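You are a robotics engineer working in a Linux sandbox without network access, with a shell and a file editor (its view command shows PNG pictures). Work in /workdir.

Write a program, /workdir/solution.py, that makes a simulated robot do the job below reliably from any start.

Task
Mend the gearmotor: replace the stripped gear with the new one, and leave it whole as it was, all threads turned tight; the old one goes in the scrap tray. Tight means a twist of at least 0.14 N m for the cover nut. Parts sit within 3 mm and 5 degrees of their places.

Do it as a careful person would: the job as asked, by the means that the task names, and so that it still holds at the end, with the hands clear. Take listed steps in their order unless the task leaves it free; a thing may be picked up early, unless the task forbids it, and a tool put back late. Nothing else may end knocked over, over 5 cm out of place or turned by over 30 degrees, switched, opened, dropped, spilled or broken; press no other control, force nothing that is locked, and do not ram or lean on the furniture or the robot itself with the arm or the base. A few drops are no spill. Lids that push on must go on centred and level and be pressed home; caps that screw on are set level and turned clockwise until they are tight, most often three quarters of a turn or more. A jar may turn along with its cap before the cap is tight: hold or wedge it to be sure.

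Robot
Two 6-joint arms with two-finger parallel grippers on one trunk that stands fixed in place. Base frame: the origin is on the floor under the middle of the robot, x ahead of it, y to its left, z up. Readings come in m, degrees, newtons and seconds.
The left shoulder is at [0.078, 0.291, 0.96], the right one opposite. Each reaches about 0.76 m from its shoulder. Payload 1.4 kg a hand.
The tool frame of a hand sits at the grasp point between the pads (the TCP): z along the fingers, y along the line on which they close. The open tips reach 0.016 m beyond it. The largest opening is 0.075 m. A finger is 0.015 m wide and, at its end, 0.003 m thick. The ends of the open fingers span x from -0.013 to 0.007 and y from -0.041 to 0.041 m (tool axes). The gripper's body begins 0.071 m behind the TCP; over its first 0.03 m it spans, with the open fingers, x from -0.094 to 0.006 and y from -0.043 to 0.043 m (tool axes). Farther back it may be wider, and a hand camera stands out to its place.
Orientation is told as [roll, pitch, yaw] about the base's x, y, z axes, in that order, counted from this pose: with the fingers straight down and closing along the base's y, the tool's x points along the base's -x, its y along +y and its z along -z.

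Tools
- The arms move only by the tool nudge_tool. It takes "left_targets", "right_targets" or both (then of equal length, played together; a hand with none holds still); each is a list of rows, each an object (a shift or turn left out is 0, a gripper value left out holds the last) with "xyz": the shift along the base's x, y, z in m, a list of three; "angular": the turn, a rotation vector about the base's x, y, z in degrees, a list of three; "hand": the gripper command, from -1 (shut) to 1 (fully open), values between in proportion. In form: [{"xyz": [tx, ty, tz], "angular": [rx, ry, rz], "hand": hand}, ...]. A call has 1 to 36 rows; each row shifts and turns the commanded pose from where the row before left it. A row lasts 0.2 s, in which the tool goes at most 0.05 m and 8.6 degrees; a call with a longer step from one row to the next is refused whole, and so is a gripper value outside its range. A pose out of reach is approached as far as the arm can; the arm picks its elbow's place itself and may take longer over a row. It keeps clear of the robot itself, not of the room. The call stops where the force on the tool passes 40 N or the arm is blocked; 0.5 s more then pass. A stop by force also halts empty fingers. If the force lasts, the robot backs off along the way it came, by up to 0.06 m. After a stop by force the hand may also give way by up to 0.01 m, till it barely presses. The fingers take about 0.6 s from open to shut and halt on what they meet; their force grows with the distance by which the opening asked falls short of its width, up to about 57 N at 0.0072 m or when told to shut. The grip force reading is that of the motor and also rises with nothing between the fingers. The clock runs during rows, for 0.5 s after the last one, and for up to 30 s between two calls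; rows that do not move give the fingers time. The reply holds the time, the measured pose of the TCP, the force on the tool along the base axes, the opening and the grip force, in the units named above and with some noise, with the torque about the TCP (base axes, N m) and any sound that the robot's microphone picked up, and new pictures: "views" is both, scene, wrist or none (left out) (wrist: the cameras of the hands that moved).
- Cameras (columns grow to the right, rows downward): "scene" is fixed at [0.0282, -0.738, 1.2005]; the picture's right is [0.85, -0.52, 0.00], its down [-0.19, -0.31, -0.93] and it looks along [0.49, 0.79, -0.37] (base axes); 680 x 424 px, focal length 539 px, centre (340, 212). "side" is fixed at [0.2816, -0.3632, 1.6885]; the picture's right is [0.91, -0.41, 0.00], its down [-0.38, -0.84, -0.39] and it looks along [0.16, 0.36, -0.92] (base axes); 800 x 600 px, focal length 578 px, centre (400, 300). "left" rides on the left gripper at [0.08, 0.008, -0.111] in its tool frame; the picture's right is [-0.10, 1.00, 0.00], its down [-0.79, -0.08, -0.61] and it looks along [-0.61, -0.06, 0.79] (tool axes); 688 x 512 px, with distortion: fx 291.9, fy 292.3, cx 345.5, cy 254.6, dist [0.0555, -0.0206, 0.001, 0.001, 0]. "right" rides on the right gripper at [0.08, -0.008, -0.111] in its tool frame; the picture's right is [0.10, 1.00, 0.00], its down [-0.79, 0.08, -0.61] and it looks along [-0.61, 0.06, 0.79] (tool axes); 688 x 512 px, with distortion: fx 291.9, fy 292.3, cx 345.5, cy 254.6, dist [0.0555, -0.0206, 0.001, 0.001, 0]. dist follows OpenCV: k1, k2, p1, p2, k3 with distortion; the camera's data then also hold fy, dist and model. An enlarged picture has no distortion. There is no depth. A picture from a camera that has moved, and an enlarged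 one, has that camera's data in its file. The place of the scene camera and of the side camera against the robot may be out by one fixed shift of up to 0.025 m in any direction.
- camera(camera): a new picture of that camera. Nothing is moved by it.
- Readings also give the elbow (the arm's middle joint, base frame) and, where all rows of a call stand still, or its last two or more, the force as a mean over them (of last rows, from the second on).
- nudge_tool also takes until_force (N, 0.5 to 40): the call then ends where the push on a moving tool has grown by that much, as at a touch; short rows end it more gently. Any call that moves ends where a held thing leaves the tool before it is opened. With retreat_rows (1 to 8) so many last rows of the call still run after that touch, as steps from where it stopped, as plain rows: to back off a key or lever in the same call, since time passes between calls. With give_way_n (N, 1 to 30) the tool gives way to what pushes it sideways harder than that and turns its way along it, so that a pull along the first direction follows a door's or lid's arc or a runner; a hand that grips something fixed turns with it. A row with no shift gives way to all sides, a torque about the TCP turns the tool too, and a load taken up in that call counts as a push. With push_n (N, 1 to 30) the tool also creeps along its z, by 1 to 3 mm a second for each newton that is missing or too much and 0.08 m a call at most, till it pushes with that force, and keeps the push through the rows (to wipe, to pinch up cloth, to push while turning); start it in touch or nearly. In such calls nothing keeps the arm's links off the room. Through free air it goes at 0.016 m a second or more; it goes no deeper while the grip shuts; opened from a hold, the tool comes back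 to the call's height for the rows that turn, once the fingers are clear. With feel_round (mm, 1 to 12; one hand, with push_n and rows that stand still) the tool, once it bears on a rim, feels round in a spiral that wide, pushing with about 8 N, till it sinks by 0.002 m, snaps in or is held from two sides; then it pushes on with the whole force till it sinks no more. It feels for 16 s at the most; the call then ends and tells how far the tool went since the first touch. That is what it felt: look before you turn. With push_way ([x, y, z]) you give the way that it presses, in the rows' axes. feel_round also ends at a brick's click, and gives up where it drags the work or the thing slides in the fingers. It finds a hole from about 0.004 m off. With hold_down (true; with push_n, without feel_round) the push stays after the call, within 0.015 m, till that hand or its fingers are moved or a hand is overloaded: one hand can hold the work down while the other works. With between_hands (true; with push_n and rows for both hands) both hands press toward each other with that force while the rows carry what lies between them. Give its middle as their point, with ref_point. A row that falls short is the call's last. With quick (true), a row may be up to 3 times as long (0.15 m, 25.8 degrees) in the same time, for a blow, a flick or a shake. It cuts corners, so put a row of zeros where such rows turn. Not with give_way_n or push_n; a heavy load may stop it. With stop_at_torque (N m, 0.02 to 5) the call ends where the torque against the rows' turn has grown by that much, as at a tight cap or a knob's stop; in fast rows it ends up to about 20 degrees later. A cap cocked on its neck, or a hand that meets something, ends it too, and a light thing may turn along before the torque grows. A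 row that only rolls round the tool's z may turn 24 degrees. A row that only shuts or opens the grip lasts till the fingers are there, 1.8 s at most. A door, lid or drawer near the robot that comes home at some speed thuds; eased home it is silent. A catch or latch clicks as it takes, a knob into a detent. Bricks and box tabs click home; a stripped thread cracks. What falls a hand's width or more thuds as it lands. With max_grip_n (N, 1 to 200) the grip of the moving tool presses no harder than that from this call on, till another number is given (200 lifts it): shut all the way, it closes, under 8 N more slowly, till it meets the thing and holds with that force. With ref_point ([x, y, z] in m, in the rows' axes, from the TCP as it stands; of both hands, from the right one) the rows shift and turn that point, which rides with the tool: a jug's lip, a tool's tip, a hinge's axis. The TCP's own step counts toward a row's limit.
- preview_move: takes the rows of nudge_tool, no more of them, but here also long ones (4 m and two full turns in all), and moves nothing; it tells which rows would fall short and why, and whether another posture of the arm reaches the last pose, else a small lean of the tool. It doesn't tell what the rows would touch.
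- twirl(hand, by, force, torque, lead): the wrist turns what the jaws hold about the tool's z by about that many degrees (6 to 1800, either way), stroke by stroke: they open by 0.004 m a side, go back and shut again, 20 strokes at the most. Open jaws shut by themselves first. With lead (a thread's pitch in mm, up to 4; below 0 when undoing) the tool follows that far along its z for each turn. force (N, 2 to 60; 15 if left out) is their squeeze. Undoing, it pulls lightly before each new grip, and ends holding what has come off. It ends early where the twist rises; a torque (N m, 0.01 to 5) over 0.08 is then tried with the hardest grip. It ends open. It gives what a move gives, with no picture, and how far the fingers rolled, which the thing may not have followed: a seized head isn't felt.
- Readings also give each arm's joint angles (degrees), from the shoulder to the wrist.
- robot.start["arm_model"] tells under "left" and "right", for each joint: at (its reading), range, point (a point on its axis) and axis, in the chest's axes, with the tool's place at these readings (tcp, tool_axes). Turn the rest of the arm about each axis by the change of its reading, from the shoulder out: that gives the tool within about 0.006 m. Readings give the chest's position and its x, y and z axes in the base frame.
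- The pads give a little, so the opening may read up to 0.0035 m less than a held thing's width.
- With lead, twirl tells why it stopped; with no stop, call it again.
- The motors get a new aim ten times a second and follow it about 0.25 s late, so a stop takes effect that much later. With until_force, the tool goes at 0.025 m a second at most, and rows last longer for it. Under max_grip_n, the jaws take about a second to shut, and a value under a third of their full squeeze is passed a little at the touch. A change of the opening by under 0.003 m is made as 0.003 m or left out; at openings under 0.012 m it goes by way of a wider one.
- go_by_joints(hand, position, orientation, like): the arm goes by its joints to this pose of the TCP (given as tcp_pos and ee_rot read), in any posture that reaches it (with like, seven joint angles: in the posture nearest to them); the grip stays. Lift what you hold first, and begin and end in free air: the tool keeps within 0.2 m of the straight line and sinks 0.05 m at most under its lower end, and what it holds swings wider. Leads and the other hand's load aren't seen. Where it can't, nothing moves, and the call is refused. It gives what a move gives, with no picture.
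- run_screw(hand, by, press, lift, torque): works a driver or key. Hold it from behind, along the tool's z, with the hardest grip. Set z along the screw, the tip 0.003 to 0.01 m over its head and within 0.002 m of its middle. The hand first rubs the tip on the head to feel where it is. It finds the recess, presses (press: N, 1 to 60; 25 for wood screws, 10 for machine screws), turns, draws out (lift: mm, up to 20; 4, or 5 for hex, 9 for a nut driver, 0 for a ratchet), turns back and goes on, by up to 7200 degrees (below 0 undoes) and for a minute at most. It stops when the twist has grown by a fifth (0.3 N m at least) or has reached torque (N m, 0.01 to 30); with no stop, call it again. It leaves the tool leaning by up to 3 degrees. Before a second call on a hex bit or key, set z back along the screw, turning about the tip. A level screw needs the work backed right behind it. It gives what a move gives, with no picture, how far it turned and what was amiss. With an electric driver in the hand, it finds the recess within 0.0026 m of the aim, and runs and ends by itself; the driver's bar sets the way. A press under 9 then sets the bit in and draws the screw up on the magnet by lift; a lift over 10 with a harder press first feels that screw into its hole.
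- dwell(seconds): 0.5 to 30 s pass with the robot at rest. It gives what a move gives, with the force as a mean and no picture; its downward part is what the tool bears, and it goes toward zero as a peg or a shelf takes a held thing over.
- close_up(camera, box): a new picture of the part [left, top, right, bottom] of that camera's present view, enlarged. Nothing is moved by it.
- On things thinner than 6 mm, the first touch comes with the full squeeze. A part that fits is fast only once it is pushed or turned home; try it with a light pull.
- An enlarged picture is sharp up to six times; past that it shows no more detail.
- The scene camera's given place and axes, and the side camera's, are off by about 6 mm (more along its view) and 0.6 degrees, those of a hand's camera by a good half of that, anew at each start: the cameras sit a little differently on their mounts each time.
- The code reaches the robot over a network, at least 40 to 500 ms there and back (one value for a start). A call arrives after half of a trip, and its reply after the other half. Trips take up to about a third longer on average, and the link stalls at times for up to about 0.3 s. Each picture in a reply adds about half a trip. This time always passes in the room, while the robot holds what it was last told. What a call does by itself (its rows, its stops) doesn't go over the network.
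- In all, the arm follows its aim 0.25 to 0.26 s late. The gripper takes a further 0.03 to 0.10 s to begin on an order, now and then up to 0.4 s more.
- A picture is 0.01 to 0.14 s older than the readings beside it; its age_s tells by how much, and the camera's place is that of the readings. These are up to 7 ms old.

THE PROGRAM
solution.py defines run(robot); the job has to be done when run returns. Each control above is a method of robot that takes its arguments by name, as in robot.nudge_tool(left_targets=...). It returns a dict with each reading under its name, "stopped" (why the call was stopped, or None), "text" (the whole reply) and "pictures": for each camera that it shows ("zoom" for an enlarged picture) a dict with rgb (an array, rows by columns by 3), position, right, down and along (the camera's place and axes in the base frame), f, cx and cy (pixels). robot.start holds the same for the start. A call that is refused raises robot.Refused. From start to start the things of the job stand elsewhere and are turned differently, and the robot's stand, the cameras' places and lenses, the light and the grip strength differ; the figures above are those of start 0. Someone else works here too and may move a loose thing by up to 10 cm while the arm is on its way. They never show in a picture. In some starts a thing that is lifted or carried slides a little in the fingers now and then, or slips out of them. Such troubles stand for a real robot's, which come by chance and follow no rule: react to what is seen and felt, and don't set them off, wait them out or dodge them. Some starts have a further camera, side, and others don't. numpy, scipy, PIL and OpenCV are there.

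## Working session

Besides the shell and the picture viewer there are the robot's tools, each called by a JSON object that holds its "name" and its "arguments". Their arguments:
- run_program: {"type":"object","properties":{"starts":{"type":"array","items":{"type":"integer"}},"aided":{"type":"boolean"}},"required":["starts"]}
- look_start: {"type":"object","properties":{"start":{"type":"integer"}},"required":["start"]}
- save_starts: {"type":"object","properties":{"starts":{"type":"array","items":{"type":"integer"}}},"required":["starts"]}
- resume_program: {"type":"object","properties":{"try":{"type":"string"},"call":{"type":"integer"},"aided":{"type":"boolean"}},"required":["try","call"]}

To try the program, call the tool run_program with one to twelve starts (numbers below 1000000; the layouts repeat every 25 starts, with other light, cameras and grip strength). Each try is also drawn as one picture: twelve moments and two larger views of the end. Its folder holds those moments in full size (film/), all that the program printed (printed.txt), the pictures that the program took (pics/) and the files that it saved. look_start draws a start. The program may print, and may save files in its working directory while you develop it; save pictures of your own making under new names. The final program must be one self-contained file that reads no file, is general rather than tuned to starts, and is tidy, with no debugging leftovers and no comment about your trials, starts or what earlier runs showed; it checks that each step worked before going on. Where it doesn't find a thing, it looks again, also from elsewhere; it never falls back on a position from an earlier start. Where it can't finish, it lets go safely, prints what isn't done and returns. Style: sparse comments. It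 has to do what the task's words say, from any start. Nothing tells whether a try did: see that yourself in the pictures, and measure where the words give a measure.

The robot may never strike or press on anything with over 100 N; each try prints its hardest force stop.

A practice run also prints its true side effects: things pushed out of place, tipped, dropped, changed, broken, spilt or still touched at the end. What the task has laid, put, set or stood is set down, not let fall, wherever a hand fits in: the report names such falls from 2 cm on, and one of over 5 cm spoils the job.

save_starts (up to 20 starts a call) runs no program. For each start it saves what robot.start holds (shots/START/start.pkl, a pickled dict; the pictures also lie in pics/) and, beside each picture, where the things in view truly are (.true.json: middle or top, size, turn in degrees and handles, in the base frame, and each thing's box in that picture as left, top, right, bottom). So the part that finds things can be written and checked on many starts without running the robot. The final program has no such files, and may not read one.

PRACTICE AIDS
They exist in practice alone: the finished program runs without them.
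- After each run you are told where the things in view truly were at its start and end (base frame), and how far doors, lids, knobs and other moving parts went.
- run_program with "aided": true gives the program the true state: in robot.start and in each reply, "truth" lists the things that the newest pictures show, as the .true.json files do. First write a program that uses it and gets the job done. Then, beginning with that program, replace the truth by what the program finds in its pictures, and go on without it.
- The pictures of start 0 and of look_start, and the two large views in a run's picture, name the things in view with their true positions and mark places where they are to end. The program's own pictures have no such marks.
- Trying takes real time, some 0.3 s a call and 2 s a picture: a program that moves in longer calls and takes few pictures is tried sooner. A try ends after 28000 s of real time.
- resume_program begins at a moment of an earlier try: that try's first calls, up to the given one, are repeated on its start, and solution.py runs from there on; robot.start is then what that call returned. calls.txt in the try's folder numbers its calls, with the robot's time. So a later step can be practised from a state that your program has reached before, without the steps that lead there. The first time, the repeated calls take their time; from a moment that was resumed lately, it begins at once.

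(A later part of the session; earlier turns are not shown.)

{"name": "run_program", "arguments": {"starts": [0,6,16,9,1,14,7,3]}}

```text
start 0: the program ran to its end; ended at 114 s after 57 calls; force stops 0; side effects: rw nut2 is still touched; picture: runs/028_start0/film.png
truly, at the start (base frame, m): new gear middle [0.375, -0.094, 0.747], turned 123.0 degrees; black gear middle [0.51, 0.111, 0.807], turned -90.0 degrees; blue gear middle [0.51, 0.085, 0.814], turned -90.0 degrees; gold gear middle [0.51, 0.058, 0.821], turned -90.0 degrees; output gear middle [0.51, 0.029, 0.839], turned -90.0 degrees; gear cover plate middle [0.51, 0.08, 0.841], turned -90.0 degrees; cover nut middle [0.51, 0.178, 0.845], turned -90.0 degrees; cover nut middle [0.51, -0.018, 0.845], turned -90.0 degrees; stripped gear middle [0.51, 0.137, 0.8], turned -90.0 degrees; scrap tray top [0.51, -0.3, 0.744], turned -90.0 degrees; scrap tray middle [0.51, -0.3, 0.757], turned -90.0 degrees
truly, at the end (base frame, m): new gear middle [0.375, -0.094, 0.747], turned 123.0 degrees; black gear middle [0.51, 0.111, 0.807], turned -90.0 degrees; blue gear middle [0.51, 0.085, 0.814], turned -90.0 degrees; gold gear middle [0.51, 0.058, 0.821], turned -90.0 degrees; output gear middle [0.51, 0.029, 0.839], turned -90.0 degrees; gear cover plate middle [0.51, 0.08, 0.841], turned -90.0 degrees; cover nut middle [0.51, 0.178, 0.845], turned -90.0 degrees; cover nut middle [0.51, -0.018, 0.847], turned -114.0 degrees; stripped gear middle [0.51, 0.137, 0.8], turned -90.0 degrees; scrap tray top [0.51, -0.3, 0.744], turned -90.0 degrees; leaflet middle [0.736, 0.11, 0.873], turned -76.0 degrees; scrap tray middle [0.51, -0.3, 0.757], turned -90.0 degrees
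  5.01 112.6 ] w 18.6 F [-4.3 -1.1 -0.3] T [ 0.08 -0.11 -0.06] 
   92.7 r rise 0.64 [ 93.15   7.97 115.86] w 18.8 F [-2.7 -1.4  0.8] T [ 0.12 -0.05 -0.07] 
   98.6 r rise 0.97 [ 92.94   7.19 116.56] w 18.3 F [-3.9 -1.8  1.8] T [ 0.11 -0.05 -0.05] 
  104.6 r rise 1.29 [ 93.58   5.62 114.43] w 18.6 F [-3.9 -1.9  0.4] T [ 0.07 -0.2  -0.04] 
  110.5 r rise 1.61 [ 94.45   8.58 118.09] w 18.6 F [-0.5  0.   1.4] T [-0.12  0.26 -0.07] 
Traceback (most recent call last):
  File "/workdir/dev/exp18.py", line 9, in run
    h.unscrew(arm,nut,hold); M=inv(sc.motor); home=sc.motor@nut.home
    ~~~~~~~~~^^^^^^^^^^^^^^
  File "/workdir/dev/job.py", line 116, in unscrew
    self.regrip(arm, nut, hold, low)
    ~~~~~~~~~~~^^^^^^^^^^^^^^^^^^^^^
  File "/workdir/dev/job.py", line 99, in regrip
    self.confirm(arm, nut)
    ~~~~~~~~~~~~^^^^^^^^^^
  File "/workdir/dev/hands.py", line 309, in confirm
    raise Trouble(f'the fingers missed the {part.name}')
arm.Trouble: the fingers missed the second nut



.........................................................................................................................................................................................................................................................................................................................................................................................................................................................................................................................................................................................................................................................................................................................................................................................................................................................................................................................................................................................................................................................................................................................................................................................................................................................................................................................................................................................................................................................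...................................................................................................

start 6: the program ran to its end; ended at 422 s after 231 calls; force stops 0; side effects: rw nut2 is still touched; picture: runs/028_start6/film.png
truly, at the start (base frame, m): new gear middle [0.582, 0.218, 0.747], turned -110.0 degrees; black gear middle [0.51, 0.261, 0.807], turned -90.0 degrees; blue gear middle [0.51, 0.235, 0.814], turned -90.0 degrees; gold gear middle [0.51, 0.208, 0.821], turned -90.0 degrees; output gear middle [0.51, 0.179, 0.839], turned -90.0 degrees; gear cover plate middle [0.51, 0.23, 0.841], turned -90.0 degrees; cover nut middle [0.51, 0.328, 0.845], turned -90.0 degrees; cover nut middle [0.51, 0.132, 0.845], turned -90.0 degrees; stripped gear middle [0.51, 0.287, 0.8], turned -90.0 degrees; scrap tray top [0.51, -0.15, 0.744], turned -90.0 degrees; scrap tray middle [0.51, -0.15, 0.757], turned -90.0 degrees
truly, at the end (base frame, m): new gear middle [0.582, 0.218, 0.747], turned -110.0 degrees; black gear middle [0.51, 0.261, 0.807], turned -90.0 degrees; blue gear middle [0.51, 0.235, 0.814], turned -90.0 degrees; gold gear middle [0.51, 0.208, 0.821], turned -90.0 degrees; output gear middle [0.51, 0.179, 0.839], turned -90.0 degrees; gear cover plate middle [0.51, 0.23, 0.841], turned -90.0 degrees; cover nut middle [0.51, 0.328, 0.845], turned -90.0 degrees; cover nut middle [0.532, 0.121, 0.88], turned 8.0 degrees; stripped gear middle [0.51, 0.287, 0.8], turned -90.0 degrees; scrap tray top [0.51, -0.15, 0.744], turned -90.0 degrees; leaflet middle [0.749, 0.213, 0.873], turned -86.0 degrees; scrap tray middle [0.51, -0.15, 0.757], turned -90.0 degrees
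0.73 3.4 ] [-2.1  1.7  1.7] turned [ 1.37 -1.92  3.35]
  397.0 l pulled, short by -1.4 [100.73  -0.91 128.75] w 18.3 F [-0.4  0.2 -0.9] T [ 0.01 -0.01  0.  ] 
    undone in 1
   fix left True  0.85 maha 6.2 dtool [ 0.51  0.36 -1.67] [-0.17  0.07  0.5 ] [-21.  52.  50.  71.  85.  39.]
   shot 15 held second nut
   sight second nut met 0.82 colour 0.89 d [ 0.76 -0.04 -0.74 -0.25  0.71 -0.  ]
   fix left True  0.88 maha 0.6 dtool [-0.34  0.2  -0.25] [0.03 0.09 0.09] [-21.  51.  54.  68.  85.  40.]
  414.5 l pulled, short by 16.0 [ 97.84  -2.91 102.73] w 18.3 F [ 1.5 -0.6 -6.7] T [ 0.02 -0.13  0.04] 
TRY span 60 engaged True elbow 54
    hover [-0.66 -0.61 18.43] fixed [-0.16  0.6  16.34] glide1 [-0.27  0.4   9.13] glide2 [ 0.22 -0.72 10.6 ] fixed [ 0.07 -1.12 10.66] 
    entry [-0.32 -1.3   5.71] pushed [ 0.33 -1.2   4.8 ] [-0.4 -0.7  2. ] turned [ 0.36 -1.34  2.63]
  420.1 l pulled, short by -5.6 [105.2    8.44 133.56] w 18.3 F [-3.6  1.4 -0.8] T [ 0.   -0.03 -0.01] 
    undone in 1



.........................................................................................................................................................................................................................................................................................................................................................................................................................................................................................................................................................................................................................................................................................................................................................................................................................................................................................................................................................................................................................................................................................................................................................................................................................................................................................................................................................................................................................................................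...................................................................................................

start 16: the program ran to its end; ended at 70 s after 57 calls; force stops 0; side effects: rw nut1 is still touched; picture: runs/028_start16/film.png
truly, at the start (base frame, m): new gear middle [0.472, -0.338, 0.751], turned 100.0 degrees; black gear middle [0.51, -0.211, 0.807], turned -135.0 degrees; blue gear middle [0.491, -0.23, 0.814], turned -135.0 degrees; gold gear middle [0.472, -0.249, 0.821], turned -135.0 degrees; output gear middle [0.452, -0.27, 0.839], turned -135.0 degrees; gear cover plate middle [0.488, -0.233, 0.841], turned -135.0 degrees; cover nut middle [0.557, -0.164, 0.845], turned -135.0 degrees; cover nut middle [0.419, -0.303, 0.845], turned -135.0 degrees; stripped gear middle [0.528, -0.193, 0.8], turned -135.0 degrees; scrap tray top [0.219, -0.502, 0.744], turned -135.0 degrees; scrap tray middle [0.219, -0.502, 0.757], turned -135.0 degrees; leaflet middle [0.649, -0.478, 0.873], turned -149.0 degrees
truly, at the end (base frame, m): new gear middle [0.472, -0.338, 0.751], turned 100.0 degrees; black gear middle [0.51, -0.211, 0.807], turned -135.0 degrees; blue gear middle [0.491, -0.23, 0.814], turned -135.0 degrees; gold gear middle [0.472, -0.249, 0.821], turned -135.0 degrees; output gear middle [0.452, -0.27, 0.839], turned -135.0 degrees; gear cover plate middle [0.488, -0.233, 0.841], turned -135.0 degrees; cover nut middle [0.557, -0.164, 0.845], turned -135.0 degrees; cover nut middle [0.419, -0.303, 0.845], turned -135.0 degrees; stripped gear middle [0.528, -0.193, 0.8], turned -135.0 degrees; scrap tray top [0.219, -0.502, 0.744], turned -135.0 degrees; leaflet middle [0.649, -0.478, 0.873], turned -149.0 degrees
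85 r30:0.80 r40:0.70
   choose second nut r0:2.00 r10:1.65 r20:1.40 r30:1.15 r40:0.90
   fix right True  0.9 maha 1.8 dtool [-0.59 -1.32 -2.4 ] [-0.28  0.15 -0.14] [16. 45. 64. 48. 90. -0.]
   fix right True  0.85 maha 5.3 dtool [-0.65 -1.06  1.48] [-0.27 -0.34  0.23] [ 13.  56.  41.  75. 111. -82.]
   fix right True  0.85 maha 16.1 dtool [-6.98 -1.36 -9.16] [-0.3   1.98 -0.22] [18. 59. 37. 78. 72. 82.]
   stroke right 20 -59 96
Traceback (most recent call last):
  File "/workdir/dev/exp18.py", line 9, in run
    h.unscrew(arm,nut,hold); M=inv(sc.motor); home=sc.motor@nut.home
    ~~~~~~~~~^^^^^^^^^^^^^^
  File "/workdir/dev/job.py", line 116, in unscrew
    self.regrip(arm, nut, hold, low)
    ~~~~~~~~~~~^^^^^^^^^^^^^^^^^^^^^
  File "/workdir/dev/job.py", line 99, in regrip
    self.confirm(arm, nut)
    ~~~~~~~~~~~~^^^^^^^^^^
  File "/workdir/dev/hands.py", line 309, in confirm
    raise Trouble(f'the fingers missed the {part.name}')
arm.Trouble: the fingers missed the first nut



.........................................................................................................................................................................................................................................................................................................................................................................................................................................................................................................................................................................................................................................................................................................................................................................................................................................................................................................................................................................................................................................................................................................................................................................................................................................................................................................................................................................................................................................................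...................................................................................................

start 9: the program ran to its end; ended at 242 s after 123 calls; force stops 0; side effects: none; picture: runs/028_start9/film.png
truly, at the start (base frame, m): new gear middle [0.54, 0.04, 0.747], turned -20.0 degrees; black gear middle [0.46, 0.161, 0.807], turned -90.0 degrees; blue gear middle [0.46, 0.135, 0.814], turned -90.0 degrees; gold gear middle [0.46, 0.108, 0.821], turned -90.0 degrees; output gear middle [0.46, 0.079, 0.839], turned -90.0 degrees; gear cover plate middle [0.46, 0.13, 0.841], turned -90.0 degrees; cover nut middle [0.46, 0.228, 0.845], turned -90.0 degrees; cover nut middle [0.46, 0.032, 0.845], turned -90.0 degrees; stripped gear middle [0.46, 0.187, 0.8], turned -90.0 degrees; scrap tray top [0.46, -0.25, 0.744], turned -90.0 degrees; scrap tray middle [0.46, -0.25, 0.757], turned -90.0 degrees; leaflet middle [0.711, 0.109, 0.873], turned -85.0 degrees
truly, at the end (base frame, m): new gear middle [0.54, 0.04, 0.747], turned -20.0 degrees; black gear middle [0.46, 0.161, 0.807], turned -90.0 degrees; blue gear middle [0.46, 0.135, 0.814], turned -90.0 degrees; gold gear middle [0.46, 0.108, 0.821], turned -90.0 degrees; output gear middle [0.46, 0.079, 0.839], turned -90.0 degrees; gear cover plate middle [0.46, 0.13, 0.841], turned -90.0 degrees; cover nut middle [0.46, 0.228, 0.845], turned -90.0 degrees; cover nut middle [0.46, 0.032, 0.85], turned -71.0 degrees; stripped gear middle [0.46, 0.187, 0.8], turned -90.0 degrees; scrap tray top [0.46, -0.25, 0.744], turned -90.0 degrees; leaflet middle [0.711, 0.109, 0.873], turned -85.0 degrees; scrap tray middle [0.46, -0.25, 0.757], turned -90.0 degrees
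  7.19] pushed [0.31 0.56 3.02] [ 1.7 -1.3  1.1] turned [ 0.97 -1.08  2.64]
  235.2 l pulled, short by 5.5 [ 99.06  -2.49 118.74] w 18.4 F [-1.4 -0.3 -0.6] T [ 0.02  0.   -0.04] 
   follow: ['time: 242.1', "left joints allow a turn about the tool's z of: [100.0, -140.0]", 'stopped in row 5 (left hand): the held thing left the tool; the commanded pose is now the measured one'] q [-33.42  55.44  47.79  72.11  88.78  19.42] cmd [-31.71  53.38  51.51  76.82  97.76 -93.02] [ -0.13 -21.37  -1.12]
Traceback (most recent call last):
  File "/workdir/dev/exp18.py", line 34, in run
    arm.follow(h.arc(arm,nut,hold,high,nut.rise,THREAD),quick=True,rest=0); nut.rise=THREAD_START
    ~~~~~~~~~~^^^^^^^^^^^^^^^^^^^^^^^^^^^^^^^^^^^^^^^^^^^^^^^^^^^^^^^^^^^^
  File "/workdir/dev/arm.py", line 142, in follow
    raise Trouble(self.reply['stopped'] or f'the {self.side} arm fell short')
arm.Trouble: stopped in row 5 (left hand): the held thing left the tool; the commanded pose is now the measured one



.........................................................................................................................................................................................................................................................................................................................................................................................................................................................................................................................................................................................................................................................................................................................................................................................................................................................................................................................................................................................................................................................................................................................................................................................................................................................................................................................................................................................................................................................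...................................................................................................

start 1: the program ran to its end; ended at 374 s after 212 calls; force stops 0; side effects: rw nut2 is still touched; picture: runs/028_start1/film.png
truly, at the start (base frame, m): new gear middle [0.468, -0.029, 0.747], turned -23.0 degrees; black gear middle [0.46, 0.211, 0.807], turned -90.0 degrees; blue gear middle [0.46, 0.185, 0.814], turned -90.0 degrees; gold gear middle [0.46, 0.158, 0.821], turned -90.0 degrees; output gear middle [0.46, 0.129, 0.839], turned -90.0 degrees; gear cover plate middle [0.46, 0.18, 0.841], turned -90.0 degrees; cover nut middle [0.46, 0.278, 0.845], turned -90.0 degrees; cover nut middle [0.46, 0.082, 0.845], turned -90.0 degrees; stripped gear middle [0.46, 0.237, 0.8], turned -90.0 degrees; scrap tray top [0.46, -0.2, 0.744], turned -90.0 degrees; scrap tray middle [0.46, -0.2, 0.757], turned -90.0 degrees; leaflet middle [0.698, 0.079, 0.873], turned -91.0 degrees
truly, at the end (base frame, m): new gear middle [0.468, -0.029, 0.747], turned -23.0 degrees; black gear middle [0.46, 0.211, 0.807], turned -90.0 degrees; blue gear middle [0.46, 0.185, 0.814], turned -90.0 degrees; gold gear middle [0.46, 0.158, 0.821], turned -90.0 degrees; output gear middle [0.46, 0.129, 0.839], turned -90.0 degrees; gear cover plate middle [0.46, 0.18, 0.841], turned -90.0 degrees; cover nut middle [0.46, 0.278, 0.845], turned -90.0 degrees; cover nut middle [0.461, 0.081, 0.876], turned -53.0 degrees; stripped gear middle [0.46, 0.237, 0.8], turned -90.0 degrees; scrap tray top [0.46, -0.2, 0.744], turned -90.0 degrees; leaflet middle [0.698, 0.079, 0.873], turned -91.0 degrees; scrap tray middle [0.46, -0.2, 0.757], turned -90.0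 degrees
shed [ 0.49 -0.02  3.25] [ 0.1 -0.8  3.1] turned [ 0.53 -3.43  2.92]
  350.7 l pulled, short by 2.1 [ 98.9   -1.14 123.84] w 18.4 F [ 0.  1. -1.] T [-0.05 -0.03  0.01] 
    undone in 1
   fix left True  0.91 maha 1.8 dtool [0.34 0.7  0.08] [ 0.07 -0.12 -0.21] [-30.  44.  65.  64.  82.  49.]
   shot 11 held second nut
   sight second nut met 0.77 colour 0.94 d [ 0.75 -0.01 -0.32  0.04 -0.71  0.  ]
   fix left True  0.91 maha 1.0 dtool [0.41 0.06 0.45] [ 0.01 -0.12 -0.06] [-30.  45.  66.  63.  82.  48.]
  367.2 l pulled, short by 14.3 [ 97.2   -2.98 104.43] w 18.4 F [-1.4  0.5 -7.7] T [-0.12 -0.2   0.06] 
TRY span 60 engaged True elbow 66
    hover [-1.23 -0.24 18.63] fixed [-1.15  0.61 18.55] glide1 [-1.91 -0.72  9.64] glide2 [ 0.12 -0.1  11.57] fixed [ 0.15  0.35 12.03] 
    entry [0.32 0.55 6.96] pushed [1.   0.59 3.94] [ 1.7 -1.3  2.3] turned [-0.41 -1.62  4.28]
  372.8 l pulled, short by 0.1 [ 98.46  -0.09 126.11] w 18.4 F [ 0.   0.  -0.3] T [ 0.04 -0.02  0.  ] 
    undone in 1



................................................................................................................................................................................................................................................................................................................................................................................................................................................................................................................................................................................................................................................................................................................................................................................................................................................................................................................................................................................................................................................................................................................................................................................................................................................................................................................................................................................................................................................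............................................................................................................

start 14: the program ran to its end; ended at 81 s after 50 calls; force stops 0; side effects: rw cover is still touched; picture: runs/028_start14/film.png
truly, at the start (base frame, m): new gear middle [0.402, 0.024, 0.747], turned 26.0 degrees; black gear middle [0.51, 0.211, 0.807], turned -90.0 degrees; blue gear middle [0.51, 0.185, 0.814], turned -90.0 degrees; gold gear middle [0.51, 0.158, 0.821], turned -90.0 degrees; output gear middle [0.51, 0.129, 0.839], turned -90.0 degrees; gear cover plate middle [0.51, 0.18, 0.841], turned -90.0 degrees; cover nut middle [0.51, 0.278, 0.845], turned -90.0 degrees; cover nut middle [0.51, 0.082, 0.845], turned -90.0 degrees; stripped gear middle [0.51, 0.237, 0.8], turned -90.0 degrees; scrap tray top [0.51, -0.2, 0.744], turned -90.0 degrees; scrap tray middle [0.51, -0.2, 0.757], turned -90.0 degrees; leaflet middle [0.712, 0.227, 0.873], turned -90.0 degrees
truly, at the end (base frame, m): new gear middle [0.402, 0.024, 0.747], turned 26.0 degrees; black gear middle [0.51, 0.211, 0.807], turned -90.0 degrees; blue gear middle [0.51, 0.185, 0.814], turned -90.0 degrees; gold gear middle [0.51, 0.158, 0.821], turned -90.0 degrees; output gear middle [0.51, 0.129, 0.839], turned -90.0 degrees; gear cover plate middle [0.51, 0.18, 0.841], turned -90.0 degrees; cover nut middle [0.51, 0.278, 0.845], turned -90.0 degrees; cover nut middle [0.51, 0.082, 0.846], turned 49.0 degrees; stripped gear middle [0.51, 0.237, 0.8], turned -90.0 degrees; scrap tray top [0.51, -0.2, 0.744], turned -90.0 degrees; leaflet middle [0.712, 0.227, 0.873], turned -90.0 degrees; scrap tray middle [0.51, -0.2, 0.757], turned -90.0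 degrees
rue  0.87 maha 2.8 dtool [-1.8   1.02 -2.44] [0.08 0.24 0.19] [-25.  37.  82.  35.  90.  -3.]
   fix left True  0.85 maha 5.8 dtool [-1.96 -0.5  -1.23] [-0.27 -0.32 -0.43] [-31.  56.  43.  77. 120. -79.]
   fix left True  0.86 maha 20.8 dtool [ 8.17 -2.68  9.25] [-0.81 -2.59 -0.13] [-19.  57.  42.  78.  61.  74.]
   stroke left 30 -95 45
   77.4 l rise 0.31 [104.03   5.65 113.15] w 18.4 F [ 2.  -1.6  1.6] T [ 0.29  0.27 -0.03] 
Traceback (most recent call last):
  File "/workdir/dev/exp18.py", line 9, in run
    h.unscrew(arm,nut,hold); M=inv(sc.motor); home=sc.motor@nut.home
    ~~~~~~~~~^^^^^^^^^^^^^^
  File "/workdir/dev/job.py", line 116, in unscrew
    self.regrip(arm, nut, hold, low)
    ~~~~~~~~~~~^^^^^^^^^^^^^^^^^^^^^
  File "/workdir/dev/job.py", line 99, in regrip
    self.confirm(arm, nut)
    ~~~~~~~~~~~~^^^^^^^^^^
  File "/workdir/dev/hands.py", line 309, in confirm
    raise Trouble(f'the fingers missed the {part.name}')
arm.Trouble: the fingers missed the second nut



................................................................................................................................................................................................................................................................................................................................................................................................................................................................................................................................................................................................................................................................................................................................................................................................................................................................................................................................................................................................................................................................................................................................................................................................................................................................................................................................................................................................................................................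............................................................................................................

start 7: the program ran to its end; ended at 354 s after 229 calls; force stops 0; side effects: rw nut2 is still touched; picture: runs/028_start7/film.png
truly, at the start (base frame, m): new gear middle [0.293, -0.207, 0.747], turned 95.0 degrees; black gear middle [0.46, 0.111, 0.807], turned -90.0 degrees; blue gear middle [0.46, 0.085, 0.814], turned -90.0 degrees; gold gear middle [0.46, 0.058, 0.821], turned -90.0 degrees; output gear middle [0.46, 0.029, 0.839], turned -90.0 degrees; gear cover plate middle [0.46, 0.08, 0.841], turned -90.0 degrees; cover nut middle [0.46, 0.178, 0.845], turned -90.0 degrees; cover nut middle [0.46, -0.018, 0.845], turned -90.0 degrees; stripped gear middle [0.46, 0.137, 0.8], turned -90.0 degrees; scrap tray top [0.46, -0.3, 0.744], turned -90.0 degrees; scrap tray middle [0.46, -0.3, 0.757], turned -90.0 degrees
truly, at the end (base frame, m): new gear middle [0.293, -0.207, 0.747], turned 95.0 degrees; black gear middle [0.46, 0.111, 0.807], turned -90.0 degrees; blue gear middle [0.46, 0.085, 0.814], turned -90.0 degrees; gold gear middle [0.46, 0.058, 0.821], turned -90.0 degrees; output gear middle [0.46, 0.029, 0.839], turned -90.0 degrees; gear cover plate middle [0.46, 0.08, 0.841], turned -90.0 degrees; cover nut middle [0.46, 0.178, 0.845], turned -90.0 degrees; cover nut middle [0.458, -0.017, 0.874], turned -70.0 degrees; stripped gear middle [0.46, 0.137, 0.8], turned -90.0 degrees; scrap tray top [0.46, -0.3, 0.744], turned -90.0 degrees; leaflet middle [0.681, 0.039, 0.873], turned -100.0 degrees; scrap tray middle [0.46, -0.3, 0.757], turned -90.0 degrees
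1.02  5.28] [-0.4 -0.4  1.2] turned [ 0.1  -1.32  5.55]
  334.2 l pulled, short by -1.5 [ 92.16   5.34 122.66] w 18.2 F [-1.6  1.2 -1.1] T [ 0.   -0.02 -0.02] 
    undone in 1
   fix left True  0.93 maha 2.4 dtool [ 0.54 -0.04 -1.35] [ 0.18 -0.21 -0.14] [-39.  49.  59.  52.  84.  19.]
   shot 11 held second nut
   sight second nut met 0.89 colour 0.95 d [ 0.37  0.05 -0.23  0.19 -0.46 -0.  ]
   fix left True  0.87 maha 0.6 dtool [ 0.21 -0.09 -0.1 ] [-0.   -0.06 -0.04] [-39.  49.  59.  52.  84.  19.]
  348.6 l pulled, short by 14.9 [ 98.39  -1.85 103.77] w 18.2 F [-1.4  0.6 -6.6] T [-0.17 -0.16  0.03] 
TRY span 60 engaged True elbow 59
    hover [ 0.42 -0.12 18.71] fixed [ 0.86  1.31 17.18] glide1 [ 0.33 -0.09  9.58] glide2 [-1.13 -0.54 10.2 ] fixed [-1.02 -0.32 10.25] 
    entry [-0.56  0.43  6.74] pushed [1.   0.58 3.86] [-0.1 -0.7  1.2] turned [ 1.21 -0.21  3.91]
  353.2 l pulled, short by 0.6 [ 92.25   5.14 120.77] w 18.2 F [-0.7  0.6 -0.1] T [ 0.01  0.01 -0.02] 
    undone in 1



.........................................................................................................................................................................................................................................................................................................................................................................................................................................................................................................................................................................................................................................................................................................................................................................................................................................................................................................................................................................................................................................................................................................................................................................................................................................................................................................................................................................................................................................................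...................................................................................................

start 3: the program ran to its end; ended at 322 s after 224 calls; force stops 0; side effects: rw nut2 is still touched; picture: runs/028_start3/film.png
truly, at the start (base frame, m): new gear middle [0.382, 0.076, 0.747], turned 103.0 degrees; black gear middle [0.51, 0.161, 0.807], turned -90.0 degrees; blue gear middle [0.51, 0.135, 0.814], turned -90.0 degrees; gold gear middle [0.51, 0.108, 0.821], turned -90.0 degrees; output gear middle [0.51, 0.079, 0.839], turned -90.0 degrees; gear cover plate middle [0.51, 0.13, 0.841], turned -90.0 degrees; cover nut middle [0.51, 0.228, 0.845], turned -90.0 degrees; cover nut middle [0.51, 0.032, 0.845], turned -90.0 degrees; stripped gear middle [0.51, 0.187, 0.8], turned -90.0 degrees; scrap tray top [0.51, -0.25, 0.744], turned -90.0 degrees; scrap tray middle [0.51, -0.25, 0.757], turned -90.0 degrees
truly, at the end (base frame, m): new gear middle [0.382, 0.076, 0.747], turned 103.0 degrees; black gear middle [0.51, 0.161, 0.807], turned -90.0 degrees; blue gear middle [0.51, 0.135, 0.814], turned -90.0 degrees; gold gear middle [0.51, 0.108, 0.821], turned -90.0 degrees; output gear middle [0.51, 0.079, 0.839], turned -90.0 degrees; gear cover plate middle [0.51, 0.13, 0.841], turned -90.0 degrees; cover nut middle [0.51, 0.228, 0.845], turned -90.0 degrees; cover nut middle [0.507, 0.034, 0.87], turned 25.0 degrees; stripped gear middle [0.51, 0.187, 0.8], turned -90.0 degrees; scrap tray top [0.51, -0.25, 0.744], turned -90.0 degrees; leaflet middle [0.799, 0.069, 0.873], turned -105.0 degrees; scrap tray middle [0.51, -0.25, 0.757], turned -90.0 degrees
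-0.19  5.41] [-1.7  0.1  6.5] turned [ 0.75 -1.22  5.1 ]
  303.4 l pulled, short by 2.4 [ 95.47   1.77 122.75] w 18.4 F [-0.9  0.5 -0.5] T [-0.01  0.   -0.01] 
    undone in 1
   fix left True  0.82 maha 2.7 dtool [-0.1   0.59 -1.  ] [ 0.22 -0.06  0.13] [-29.  35.  88.  20.  85.   5.]
   shot 11 held second nut
   sight second nut met 0.89 colour 0.68 d [-0.84  0.05  0.14  0.03  1.56 -0.  ]
   fix left True  0.85 maha 0.6 dtool [ 0.06  0.24 -0.58] [0.02 0.04 0.07] [-29.  35.  91.  16.  85.   4.]
  316.4 l pulled, short by 14.3 [ 97.66  -0.89 104.43] w 18.4 F [-0.6  0.2 -5.7] T [-0.09  0.    0.02] 
TRY span 60 engaged True elbow 92
    hover [-0.61 -1.06 15.89] fixed [-1.9  -1.44 15.45] glide1 [-0.43 -0.2   9.64] glide2 [-0.7  -0.74 10.05] fixed [-0.85 -0.64  9.69] 
    entry [-0.49 -0.66  6.34] pushed [ 0.22 -0.3   5.02] [-1.9  1.4  5.4] turned [-0.59 -1.    3.98]
  320.4 l pulled, short by 4.0 [ 94.54   0.98 121.12] w 18.4 F [-0.6  1.4  0.1] T [ 0.02 -0.01 -0.05] 
    undone in 1



.........................................................................................................................................................................................................................................................................................................................................................................................................................................................................................................................................................................................................................................................................................................................................................................................................................................................................................................................................................................................................................................................................................................................................................................................................................................................................................................................................................................................................................................................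...................................................................................................
```

```bash
cd /workdir; for s in 6 9 1 7 3; do echo "== $s"; grep 'anchor\|stroke ' runs/028_start$s/printed.txt | tr '\n' ' '; echo; grep -A2 '^TRY' runs/028_start$s/printed.txt | grep -v '^--' | paste - - - | sed 's/  */ /g' | cut -c1-260; done; for s in 0 16 14; do echo "== $s";  grep -v 'sight\|choose' runs/028_start$s/printed.txt | sed -n '/^motor/,/Traceback/p' | cut -c1-170; done
```

```text
== 6
   anchor left True [  82.77    7.77 -111.8 ]    anchor right False [ 75.46  -8.94 -98.19]    anchor right False    anchor right False    anchor right False    anchor right False    stroke left 10 -121 84 
TRY span 120 engaged True elbow 52	 hover [ 2.88 0.5 15.85] fixed [ 6.01 -1.91 15.37] glide1 [2.39 1.59 9.62] glide2 [0.48 0.11 9.78] fixed [ 0.43 -0.66 8.69] 	 entry [0.36 0.4 6.01] pushed [0.27 0.89 3.93] [1.1 0.3 1.7] turned [ 2.83 -2.19 3.9 ]
TRY span 60 engaged True elbow 54	 hover [ 0.62 -0.57 16.87] fixed [ 0.39 1.13 14.63] glide1 [ 0.71 -0.1 9.71] glide2 [ 0.65 -0.36 10. ] fixed [ 0.64 -0.74 10.33] 	 entry [0.42 0.07 6.66] pushed [ 0.78 -0.23 5.18] [ 0.1 -0.1 0.3] turned [ 1.29 -1.08 2.26]
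TRY span 90 engaged True elbow 52	 hover [ 0.35 -1.46 16.21] fixed [ 1.35 -1.29 16.21] glide1 [ 0.91 -0.02 10.88] glide2 [-0.87 -0.65 9.76] fixed [-1.27 -0.81 9.78] 	 entry [-0.6 -0.25 7.21] pushed [-0.24 -0.57 5.59] [ 1.8 -1.1 3.3] turned [ 1.16 -0.89 3.42]
TRY span 205 engaged True elbow 52	 hover [-0.64 -1.02 20.15] fixed [ 0.88 -0.45 20.9 ] glide1 [-0.56 -0.73 12.68] glide2 [-1.22 -0.41 10.11] fixed [-0.17 -0.75 10.71] 	 entry [0.63 1.29 9.85] pushed [0.15 0.73 4.51] [-0.4 0. 2.1] turned [ 4.56 -1.59 4.29]
TRY span 45 engaged True elbow 53	 hover [-0.08 0.02 16.5 ] fixed [-2.99 0.19 14.22] glide1 [0.06 0.23 7.05] glide2 [ 0.02 -0.23 11.18] fixed [-0.24 -0.13 12.09] 	 entry [-0.3 -0.5 7.2] pushed [0.63 0.45 4.06] [ 1.5 -0.2 1.2] turned [ 0.59 -1.25 3.98]
TRY span 120 engaged True elbow 55	 hover [-0.08 -0.91 18.35] fixed [ 1.39 -1.75 17.82] glide1 [-0.38 -0.9 10.87] glide2 [ 0.48 0.41 11.85] fixed [ 0.28 -0.01 11.22] 	 entry [-0.34 0.12 6.01] pushed [0.07 0.18 2.94] [ 0. -0.2 3.9] turned [ 1.25 -2.8 2.99]
TRY span 75 engaged True elbow 54	 hover [ 0.1 0.1 19.27] fixed [-0.11 1.63 18.19] glide1 [ 0.08 -0.33 9.89] glide2 [ 0.01 0.08 11.34] fixed [ 0.46 0.06 12.07] 	 entry [ 0.66 -0.47 6.5 ] pushed [0.42 0.61 3.16] [ 2.5 -1.8 2.1] turned [ 1.2 -2. 2.86]
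TRY span 205 engaged True elbow 50	 hover [-0.05 -0.98 22.22] fixed [ 0.83 0.19 22.62] glide1 [ 0.16 -0.31 13.36] glide2 [-0.4 -1.07 9.89] fixed [ 0.26 -0.57 10.93] 	 entry [-1.1 -0. 7.26] pushed [-0.4 1.16 4.42] [2.1 0.1 2.7] turned [ 4.32 -0.83 3.88]
TRY span 100 engaged True elbow 52	 hover [-0.57 0.16 15.91] fixed [-3.19 -1.02 14.79] glide1 [-0.21 1.15 8.98] glide2 [-0.08 -1.09 9.68] fixed [-0.32 -1.26 9.68] 	 entry [-0.45 -1.01 6.7 ] pushed [2.12 0.73 3.4 ] [-2.1 1.7 1.7] turned [ 1.37 -1.92 3.35]
TRY span 60 engaged True elbow 54	 hover [-0.66 -0.61 18.43] fixed [-0.16 0.6 16.34] glide1 [-0.27 0.4 9.13] glide2 [ 0.22 -0.72 10.6 ] fixed [ 0.07 -1.12 10.66] 	 entry [-0.32 -1.3 5.71] pushed [ 0.33 -1.2 4.8 ] [-0.4 -0.7 2. ] turned [ 0.36 -1.34 2.63]
== 9
   anchor left True [  75.54   12.1  -105.22]    anchor right False [  75.11   -8.65 -108.88]    anchor right True    stroke left 10 -124 61 
TRY span 120 engaged True elbow 52	 hover [ 0.15 0.89 19.72] fixed [ 2.38 -0.96 19.41] glide1 [ 1.7 0.68 12.08] glide2 [-0.27 -0.36 10.66] fixed [ 0.29 -0.06 11.01] 	 entry [ 0.34 -0.77 7.19] pushed [1.01 1.03 4.25] [ 1.4 -1.3 1.9] turned [ 1.96 -1.49 4.15]
TRY span 60 engaged True elbow 50	 hover [-0.19 -0.23 19.58] fixed [-0.43 1.02 17.37] glide1 [ 0.73 -0.45 12.32] glide2 [-0.64 -0.39 8.58] fixed [-0.47 -0.5 8.78] 	 entry [-0.55 0.47 5.67] pushed [0.82 0.63 2.23] [ 1. -1.3 1.9] turned [ 1.01 -0.75 1.99]
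TRY span 90 engaged True elbow 48	 hover [-1.46 0.03 16.9 ] fixed [-1.2 0.98 17.51] glide1 [-1.34 0.89 9.62] glide2 [ 0.1 -0.23 11.63] fixed [ 0.06 -0.44 11.49] 	 entry [-0.08 -0.55 7.19] pushed [0.31 0.56 3.02] [ 1.7 -1.3 1.1] turned [ 0.97 -1.08 2.64]
== 1
   anchor left True [  80.88    8.39 -108.96]    anchor right False [  83.37  -12.94 -115.06]    anchor right True    stroke left 10 -139 81 
TRY span 120 engaged True elbow 71	 hover [ 1.59 -0.15 19.17] fixed [ 2.79 -3.27 18.03] glide1 [ 1.74 -0.54 11.23] glide2 [ 0.16 0.23 11.08] fixed [ 0.13 -0.2 10.73] 	 entry [-0.25 -0.08 6.55] pushed [0.18 0.87 3.23] [-2.1 1.2 0.4] turned [ 0.2 -2.55 3.43]
TRY span 60 engaged True elbow 70	 hover [-0.54 -0.27 18.6 ] fixed [-0.43 0.57 18.8 ] glide1 [-0.88 -0.54 10.31] glide2 [ 0.57 -0.03 12.53] fixed [ 0.53 0.21 12.74] 	 entry [0.77 0.44 8.18] pushed [2.05 0.52 3.73] [0.9 0.2 2.5] turned [ 0.85 -2.3 3.68]
TRY span 90 engaged True elbow 68	 hover [ 1.63 0.56 21.13] fixed [ 1.76 -0.53 19.84] glide1 [ 0.87 -0.11 11.33] glide2 [ 0. 0.86 10.89] fixed [-0.05 0.82 10.8 ] 	 entry [0.49 0.24 8.48] pushed [0.68 0.26 2.79] [ 0.8 -1.4 2.7] turned [ 0.33 -2.13 2.7 ]
TRY span 220 engaged True elbow 71	 hover [-0.01 0.57 18.72] fixed [ 0.88 1.5 19.48] glide1 [ 0.24 0.26 10.52] glide2 [-0.79 1.21 11.05] fixed [-0.24 0.98 11.32] 	 entry [-0.06 0.31 8.17] pushed [-0.32 0.34 3.7 ] [1.4 0. 2.4] turned [ 2.36 -2.04 3.47]
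TRY span 45 engaged True elbow 68	 hover [ 0.62 -0.13 18.16] fixed [-2.33 0.51 17.57] glide1 [-0.42 0.67 10.89] glide2 [ 0.13 -0.4 9.73] fixed [ 0.23 -0.55 9.92] 	 entry [0.41 0.05 6.6 ] pushed [ 1.36 -0.43 3.46] [ 0.1 -0.9 1.5] turned [-0.27 -1.72 3.33]
TRY span 120 engaged True elbow 64	 hover [ 0.8 -0.28 19.49] fixed [ 1.29 -1.3 19.2 ] glide1 [ 0.91 0.15 10.48] glide2 [-0.54 -0.44 10.22] fixed [-0.56 -0.42 10.29] 	 entry [-0.81 -0.81 6.81] pushed [0.78 1.12 2.96] [-0.9 0. 2.1] turned [-0.29 -2.63 3.15]
TRY span 75 engaged True elbow 64	 hover [-0.21 -0.06 19.24] fixed [-0.23 0.68 18.56] glide1 [-0.64 0.22 10.32] glide2 [-0.69 -0.16 10.95] fixed [-0.75 -0.22 10.87] 	 entry [-0.4 0.34 7.57] pushed [1.17 0.03 2.44] [-0.6 -0.4 1.2] turned [-0.17 -1.74 2.66]
TRY span 220 engaged True elbow 71	 hover [-0.49 -0.43 19.6 ] fixed [ 0.55 0.12 21.51] glide1 [ 0.07 0.11 10.91] glide2 [ 0.34 -0.79 11.13] fixed [ 1.25 -0.36 11.36] 	 entry [-0.24 -0.49 8.7 ] pushed [0.26 0.57 4.7 ] [ 1.9 -0.8 3.7] turned [ 2.59 -1.15 4.48]
TRY span 100 engaged True elbow 66	 hover [ 0.29 0.18 19.86] fixed [-2.33 -0.58 18.28] glide1 [ 0.22 0.27 11.98] glide2 [-0.53 -0.43 9.33] fixed [-0.32 -0.83 9.37] 	 entry [ 0.08 -0.36 7.05] pushed [ 0.49 -0.02 3.25] [ 0.1 -0.8 3.1] turned [ 0.53 -3.43 2.92]
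TRY span 60 engaged True elbow 66	 hover [-1.23 -0.24 18.63] fixed [-1.15 0.61 18.55] glide1 [-1.91 -0.72 9.64] glide2 [ 0.12 -0.1 11.57] fixed [ 0.15 0.35 12.03] 	 entry [0.32 0.55 6.96] pushed [1. 0.59 3.94] [ 1.7 -1.3 2.3] turned [-0.41 -1.62 4.28]
== 7
   anchor left True [  86.45    5.68 -112.1 ]    anchor right False [  80.87   -4.66 -110.93]    anchor right False    anchor right False    anchor right False    anchor right False    stroke left 20 -119 36 
TRY span 120 engaged True elbow 61	 hover [ 2.27 -0.51 15.53] fixed [ 3.86 -3.82 16.97] glide1 [ 2.91 -0.53 6.23] glide2 [ 0.28 -0.26 10.44] fixed [ 0.74 -0.17 10.89] 	 entry [ 0.61 -0.81 7.44] pushed [ 1.2 -0.09 5.78] [-0.9 -0.8 3.3] turned [ 1.86 -1.82 2.45]
TRY span 60 engaged True elbow 65	 hover [ 0.38 -0.27 17.94] fixed [-0.81 0.13 18.41] glide1 [ 0.32 -0.1 8.96] glide2 [ 0.24 1.7 11.82] fixed [-0.25 1.25 10.94] 	 entry [ 0.02 -0.25 6.65] pushed [1.29 0.24 2.59] [ 0.1 -0.6 1.8] turned [ 0.7 -1.74 2.18]
TRY span 90 engaged True elbow 70	 hover [-0.82 -0.17 18.26] fixed [-1.72 -1.97 21.12] glide1 [ 0.8 -0.47 10.4 ] glide2 [-0.13 0.76 12.57] fixed [-0.42 0.46 12.15] 	 entry [-0.84 0.11 7.99] pushed [-0.2 0.34 5.05] [-0.5 0.3 2.4] turned [-0.33 -2.5 5.12]
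TRY span 155 engaged True elbow 48	 hover [-0.21 0.34 22.03] fixed [ 2.92 -0.79 22.69] glide1 [-0.73 0.47 11. ] glide2 [ 0.71 0.81 11.72] fixed [ 0.75 0.59 11.64] 	 entry [ 0.05 -0.3 7.49] pushed [ 0.24 -0.06 5.9 ] [-0.4 1.4 2. ] turned [ 2.23 -1.69 5.5 ]
TRY span 45 engaged True elbow 63	 hover [ 1.68 -0.99 18.1 ] fixed [-1.51 0.86 16.01] glide1 [ 0.9 -0.53 8.97] glide2 [-0.25 1.91 11.22] fixed [-0.28 0.82 10.73] 	 entry [-1.05 1.11 9.99] pushed [ 0.77 -0.71 3.63] [ 0.1 -0.5 1.2] turned [-0.05 -0.71 3.71]
TRY span 120 engaged True elbow 59	 hover [ 0.66 0.16 20.94] fixed [ 2.48 -0.73 20.66] glide1 [ 0.99 0.68 12.64] glide2 [ 1. 0.63 11.3 ] fixed [-0.53 -0.23 9.43] 	 entry [-0.02 0.08 8.01] pushed [-1.08 -0.09 2.14] [ 0.3 -0.8 1.7] turned [-0.37 -1. 1.55]
TRY span 75 engaged True elbow 64	 hover [-0.53 -0.62 16.69] fixed [-0.28 -0.09 19.02] glide1 [-0.65 0.54 10.09] glide2 [ 0.45 0.68 11.19] fixed [ 0.47 0.59 11.21] 	 entry [0.68 0.6 7.47] pushed [1.06 1.03 4.47] [ 0.1 -0.9 3.2] turned [ 0.95 -0.98 3.95]
TRY span 155 engaged True elbow 45	 hover [ 1.04 0.73 20.54] fixed [ 3.1 -0.89 21.56] glide1 [ 0.91 0.42 12.76] glide2 [-0.96 -0.38 10.32] fixed [-0.23 -0.82 10.34] 	 entry [-0.17 -0.32 6.57] pushed [ 0.48 -0.17 5.72] [ 1. -1.1 2.5] turned [ 2.28 -1.08 4.83]
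TRY span 100 engaged True elbow 60	 hover [-1.18 -0.02 17.96] fixed [-2.66 -0.21 17.43] glide1 [-0.42 0.53 9.91] glide2 [-0.01 0.09 9.12] fixed [-0.25 0.04 9.19] 	 entry [-0.9 0.22 7.22] pushed [ 0.49 -1.02 5.28] [-0.4 -0.4 1.2] turned [ 0.1 -1.32 5.55]
TRY span 60 engaged True elbow 59	 hover [ 0.42 -0.12 18.71] fixed [ 0.86 1.31 17.18] glide1 [ 0.33 -0.09 9.58] glide2 [-1.13 -0.54 10.2 ] fixed [-1.02 -0.32 10.25] 	 entry [-0.56 0.43 6.74] pushed [1. 0.58 3.86] [-0.1 -0.7 1.2] turned [ 1.21 -0.21 3.91]
== 3
   anchor left True [  81.51    8.37 -119.46]    anchor right True [  79.16  -12.47 -107.91]    stroke left 30 -95 40 
TRY span 120 engaged True elbow 58	 hover [-0.24 0.38 17.46] fixed [ 1.74 -1.74 17.22] glide1 [ 1.86 -0.1 9.34] glide2 [-1.72 0.1 8.51] fixed [-1.64 0.03 8.59] 	 entry [0.62 2.43 9.5 ] pushed [-0.11 1.05 4.94] [ 1.6 -2.4 1.6] turned [ 1.74 -0.91 4.6 ]
TRY span 60 engaged True elbow 82	 hover [-1.94 0.77 18.58] fixed [-4.39 -0.69 18.95] glide1 [-2.25 -0.01 8.64] glide2 [ 0.94 0.86 12.19] fixed [ 0.97 1.07 11.7 ] 	 entry [0.13 0.26 7.05] pushed [0.31 0.53 4.89] [-0.6 1.4 3.8] turned [-0.53 -1.42 4.63]
TRY span 90 engaged True elbow 77	 hover [ 1.59 -0.06 19.96] fixed [ 2.31 -0.38 19.97] glide1 [ 0.59 -0.71 10.33] glide2 [-1.26 2.06 12.85] fixed [-1.13 2.05 12.73] 	 entry [-0.99 1.03 7.37] pushed [0.05 0.59 5.07] [-1.7 0.8 1.5] turned [ 0.18 -1.43 4.76]
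TRY span 135 engaged False elbow 46	 hover [-0.92 2.05 19.76] fixed [ 1.79 1.5 22.26] glide1 [ 0.72 0.01 10.53] glide2 [-1.01 1.57 10.86] fixed [-0.7 0.57 10.56] 	 entry [-0.51 2.53 10.04] pushed [-0.04 2.66 10.22] [ 0.5 -2.1 2.9] turned [7.04 4.21 6.99]
TRY span 45 engaged True elbow 83	 hover [-1.06 1.08 20.1 ] fixed [-4.78 1.8 17.54] glide1 [-0.58 1.83 11.8 ] glide2 [ 0.03 0.02 10.96] fixed [-0.59 0.05 10.81] 	 entry [-0.67 -0.08 7.3 ] pushed [-1.05 0.08 4.9 ] [-0.1 0.7 3.9] turned [-1.1 -0.95 4.76]
TRY span 120 engaged True elbow 66	 hover [-1.08 -0.62 19.53] fixed [ 0.9 -0.59 19.86] glide1 [-1.79 -0.72 10.95] glide2 [ 1.23 0.74 10.78] fixed [ 1.04 0.65 10.12] 	 entry [-0.03 -0.23 6.71] pushed [-0.09 -0.46 5.2 ] [0.5 0. 3.7] turned [ 0.13 -0.5 4.47]
TRY span 75 engaged True elbow 89	 hover [ 0.58 0.49 19.06] fixed [-0.07 -0.58 18.86] glide1 [ 0.94 -0.19 10.12] glide2 [-0.87 0.55 10.61] fixed [-1.24 0.56 10.19] 	 entry [0.06 0.81 6.99] pushed [0.19 0.7 6.59] [-2.7 0.8 4. ] turned [-0.21 -1.08 4.41]
TRY span 135 engaged True elbow 48	 hover [-0.16 1.17 19.18] fixed [ 2.55 -0.31 19.37] glide1 [-0.39 0.83 12.6 ] glide2 [-0.18 -0.11 10.9 ] fixed [ 0.21 0.37 12.9 ] 	 entry [-0.05 0.37 9.72] pushed [0.08 0.5 9.73] [-0.9 -1.8 4.8] turned [10.05 1.84 6.65]
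TRY span 100 engaged True elbow 81	 hover [ 0.95 -1.01 17.77] fixed [-2.45 0.19 14.91] glide1 [ 0.52 0.55 11.27] glide2 [-0.08 -1.02 8.48] fixed [ 1.1 -2.07 9.14] 	 entry [ 0.29 -0.25 5.65] pushed [ 0.36 -0.19 5.41] [-1.7 0.1 6.5] turned [ 0.75 -1.22 5.1 ]
TRY span 60 engaged True elbow 92	 hover [-0.61 -1.06 15.89] fixed [-1.9 -1.44 15.45] glide1 [-0.43 -0.2 9.64] glide2 [-0.7 -0.74 10.05] fixed [-0.85 -0.64 9.69] 	 entry [-0.49 -0.66 6.34] pushed [ 0.22 -0.3 5.02] [-1.9 1.4 5.4] turned [-0.59 -1. 3.98]
== 0
motor [507.78  84.15 740.  ] -87.83448728461052
   fix left True  0.9 maha 4.7 dtool [-0.7   4.85 -3.38] [ 0.1   0.28 -0.1 ] [-21.  51.  43.  57.  90.  71.]
   shot 0 search new gear
   fix left True  0.82 maha 5.5 dtool [-1.22  0.24 -2.63] [ 0.31 -0.59  0.19] [-25.  51.  42.  58.  87. -73.]
   shot 1 search new gear
   found scrap tray [372.37  -3.11   0.08] tilt 1.2
   found new gear [ 170.4  -134.58   -0.46] tilt 0.2
   fix right True  0.86 maha 3.3 dtool [-1.64 -0.54 -2.55] [-0.64  0.38 -0.23] [34. 37. 80. 28. 89.  2.]
   fix right True  0.87 maha 20.2 dtool [ -7.98  -3.53 -11.03] [-1.28  1.57  0.37] [ 28.  56.  43.  67. 119. -75.]
   fix right True  0.83 maha 1.2 dtool [ 1.32  0.51 -0.34] [ 0.12 -0.19 -0.04] [39. 57. 39. 70. 60. 78.]
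   stroke right 30 -38 107
   86.8 r rise 0.32 [ 95.01   5.01 112.6 ] w 18.6 F [-4.3 -1.1 -0.3] T [ 0.08 -0.11 -0.06] 
   92.7 r rise 0.64 [ 93.15   7.97 115.86] w 18.8 F [-2.7 -1.4  0.8] T [ 0.12 -0.05 -0.07] 
   98.6 r rise 0.97 [ 92.94   7.19 116.56] w 18.3 F [-3.9 -1.8  1.8] T [ 0.11 -0.05 -0.05] 
  104.6 r rise 1.29 [ 93.58   5.62 114.43] w 18.6 F [-3.9 -1.9  0.4] T [ 0.07 -0.2  -0.04] 
  110.5 r rise 1.61 [ 94.45   8.58 118.09] w 18.6 F [-0.5  0.   1.4] T [-0.12  0.26 -0.07] 
Traceback (most recent call last):
== 16
motor [ 479.73 -231.7   740.  ] -133.9547952248285
   shot 0 search new gear
   fix right True  0.77 maha 3.7 dtool [0.74 3.55 0.67] [ 0.47 -0.21  0.15] [ -0.  45.  51.  72.  90. -37.]
   shot 1 search new gear
   found scrap tray [375.36   2.11  -0.04] tilt 1.4
   found new gear [82.18 61.15  0.81] tilt 12.7
   fix right True  0.9 maha 1.8 dtool [-0.59 -1.32 -2.4 ] [-0.28  0.15 -0.14] [16. 45. 64. 48. 90. -0.]
   fix right True  0.85 maha 5.3 dtool [-0.65 -1.06  1.48] [-0.27 -0.34  0.23] [ 13.  56.  41.  75. 111. -82.]
   fix right True  0.85 maha 16.1 dtool [-6.98 -1.36 -9.16] [-0.3   1.98 -0.22] [18. 59. 37. 78. 72. 82.]
   stroke right 20 -59 96
Traceback (most recent call last):
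== 14
motor [511.58 184.66 740.  ] -88.88629136681224
   fix left True  0.88 maha 6.3 dtool [-2.45  0.63  1.89] [-0.39 -0.43 -0.13] [-11.  43.  59.  58.  91.  70.]
   shot 0 search new gear
   fix left True  0.84 maha 4.5 dtool [-1.63  1.16  0.34] [0.2  0.12 0.11] [-23.  42.  60.  57.  91.  71.]
   shot 1 search new gear
   found scrap tray [379.67   0.39   0.21] tilt 2.3
   found new gear [ 157.66 -109.64   -0.47] tilt 1.1
   fix left True  0.87 maha 2.8 dtool [-1.8   1.02 -2.44] [0.08 0.24 0.19] [-25.  37.  82.  35.  90.  -3.]
   fix left True  0.85 maha 5.8 dtool [-1.96 -0.5  -1.23] [-0.27 -0.32 -0.43] [-31.  56.  43.  77. 120. -79.]
   fix left True  0.86 maha 20.8 dtool [ 8.17 -2.68  9.25] [-0.81 -2.59 -0.13] [-19.  57.  42.  78.  61.  74.]
   stroke left 30 -95 45
   77.4 l rise 0.31 [104.03   5.65 113.15] w 18.4 F [ 2.  -1.6  1.6] T [ 0.29  0.27 -0.03] 
Traceback (most recent call last):
```

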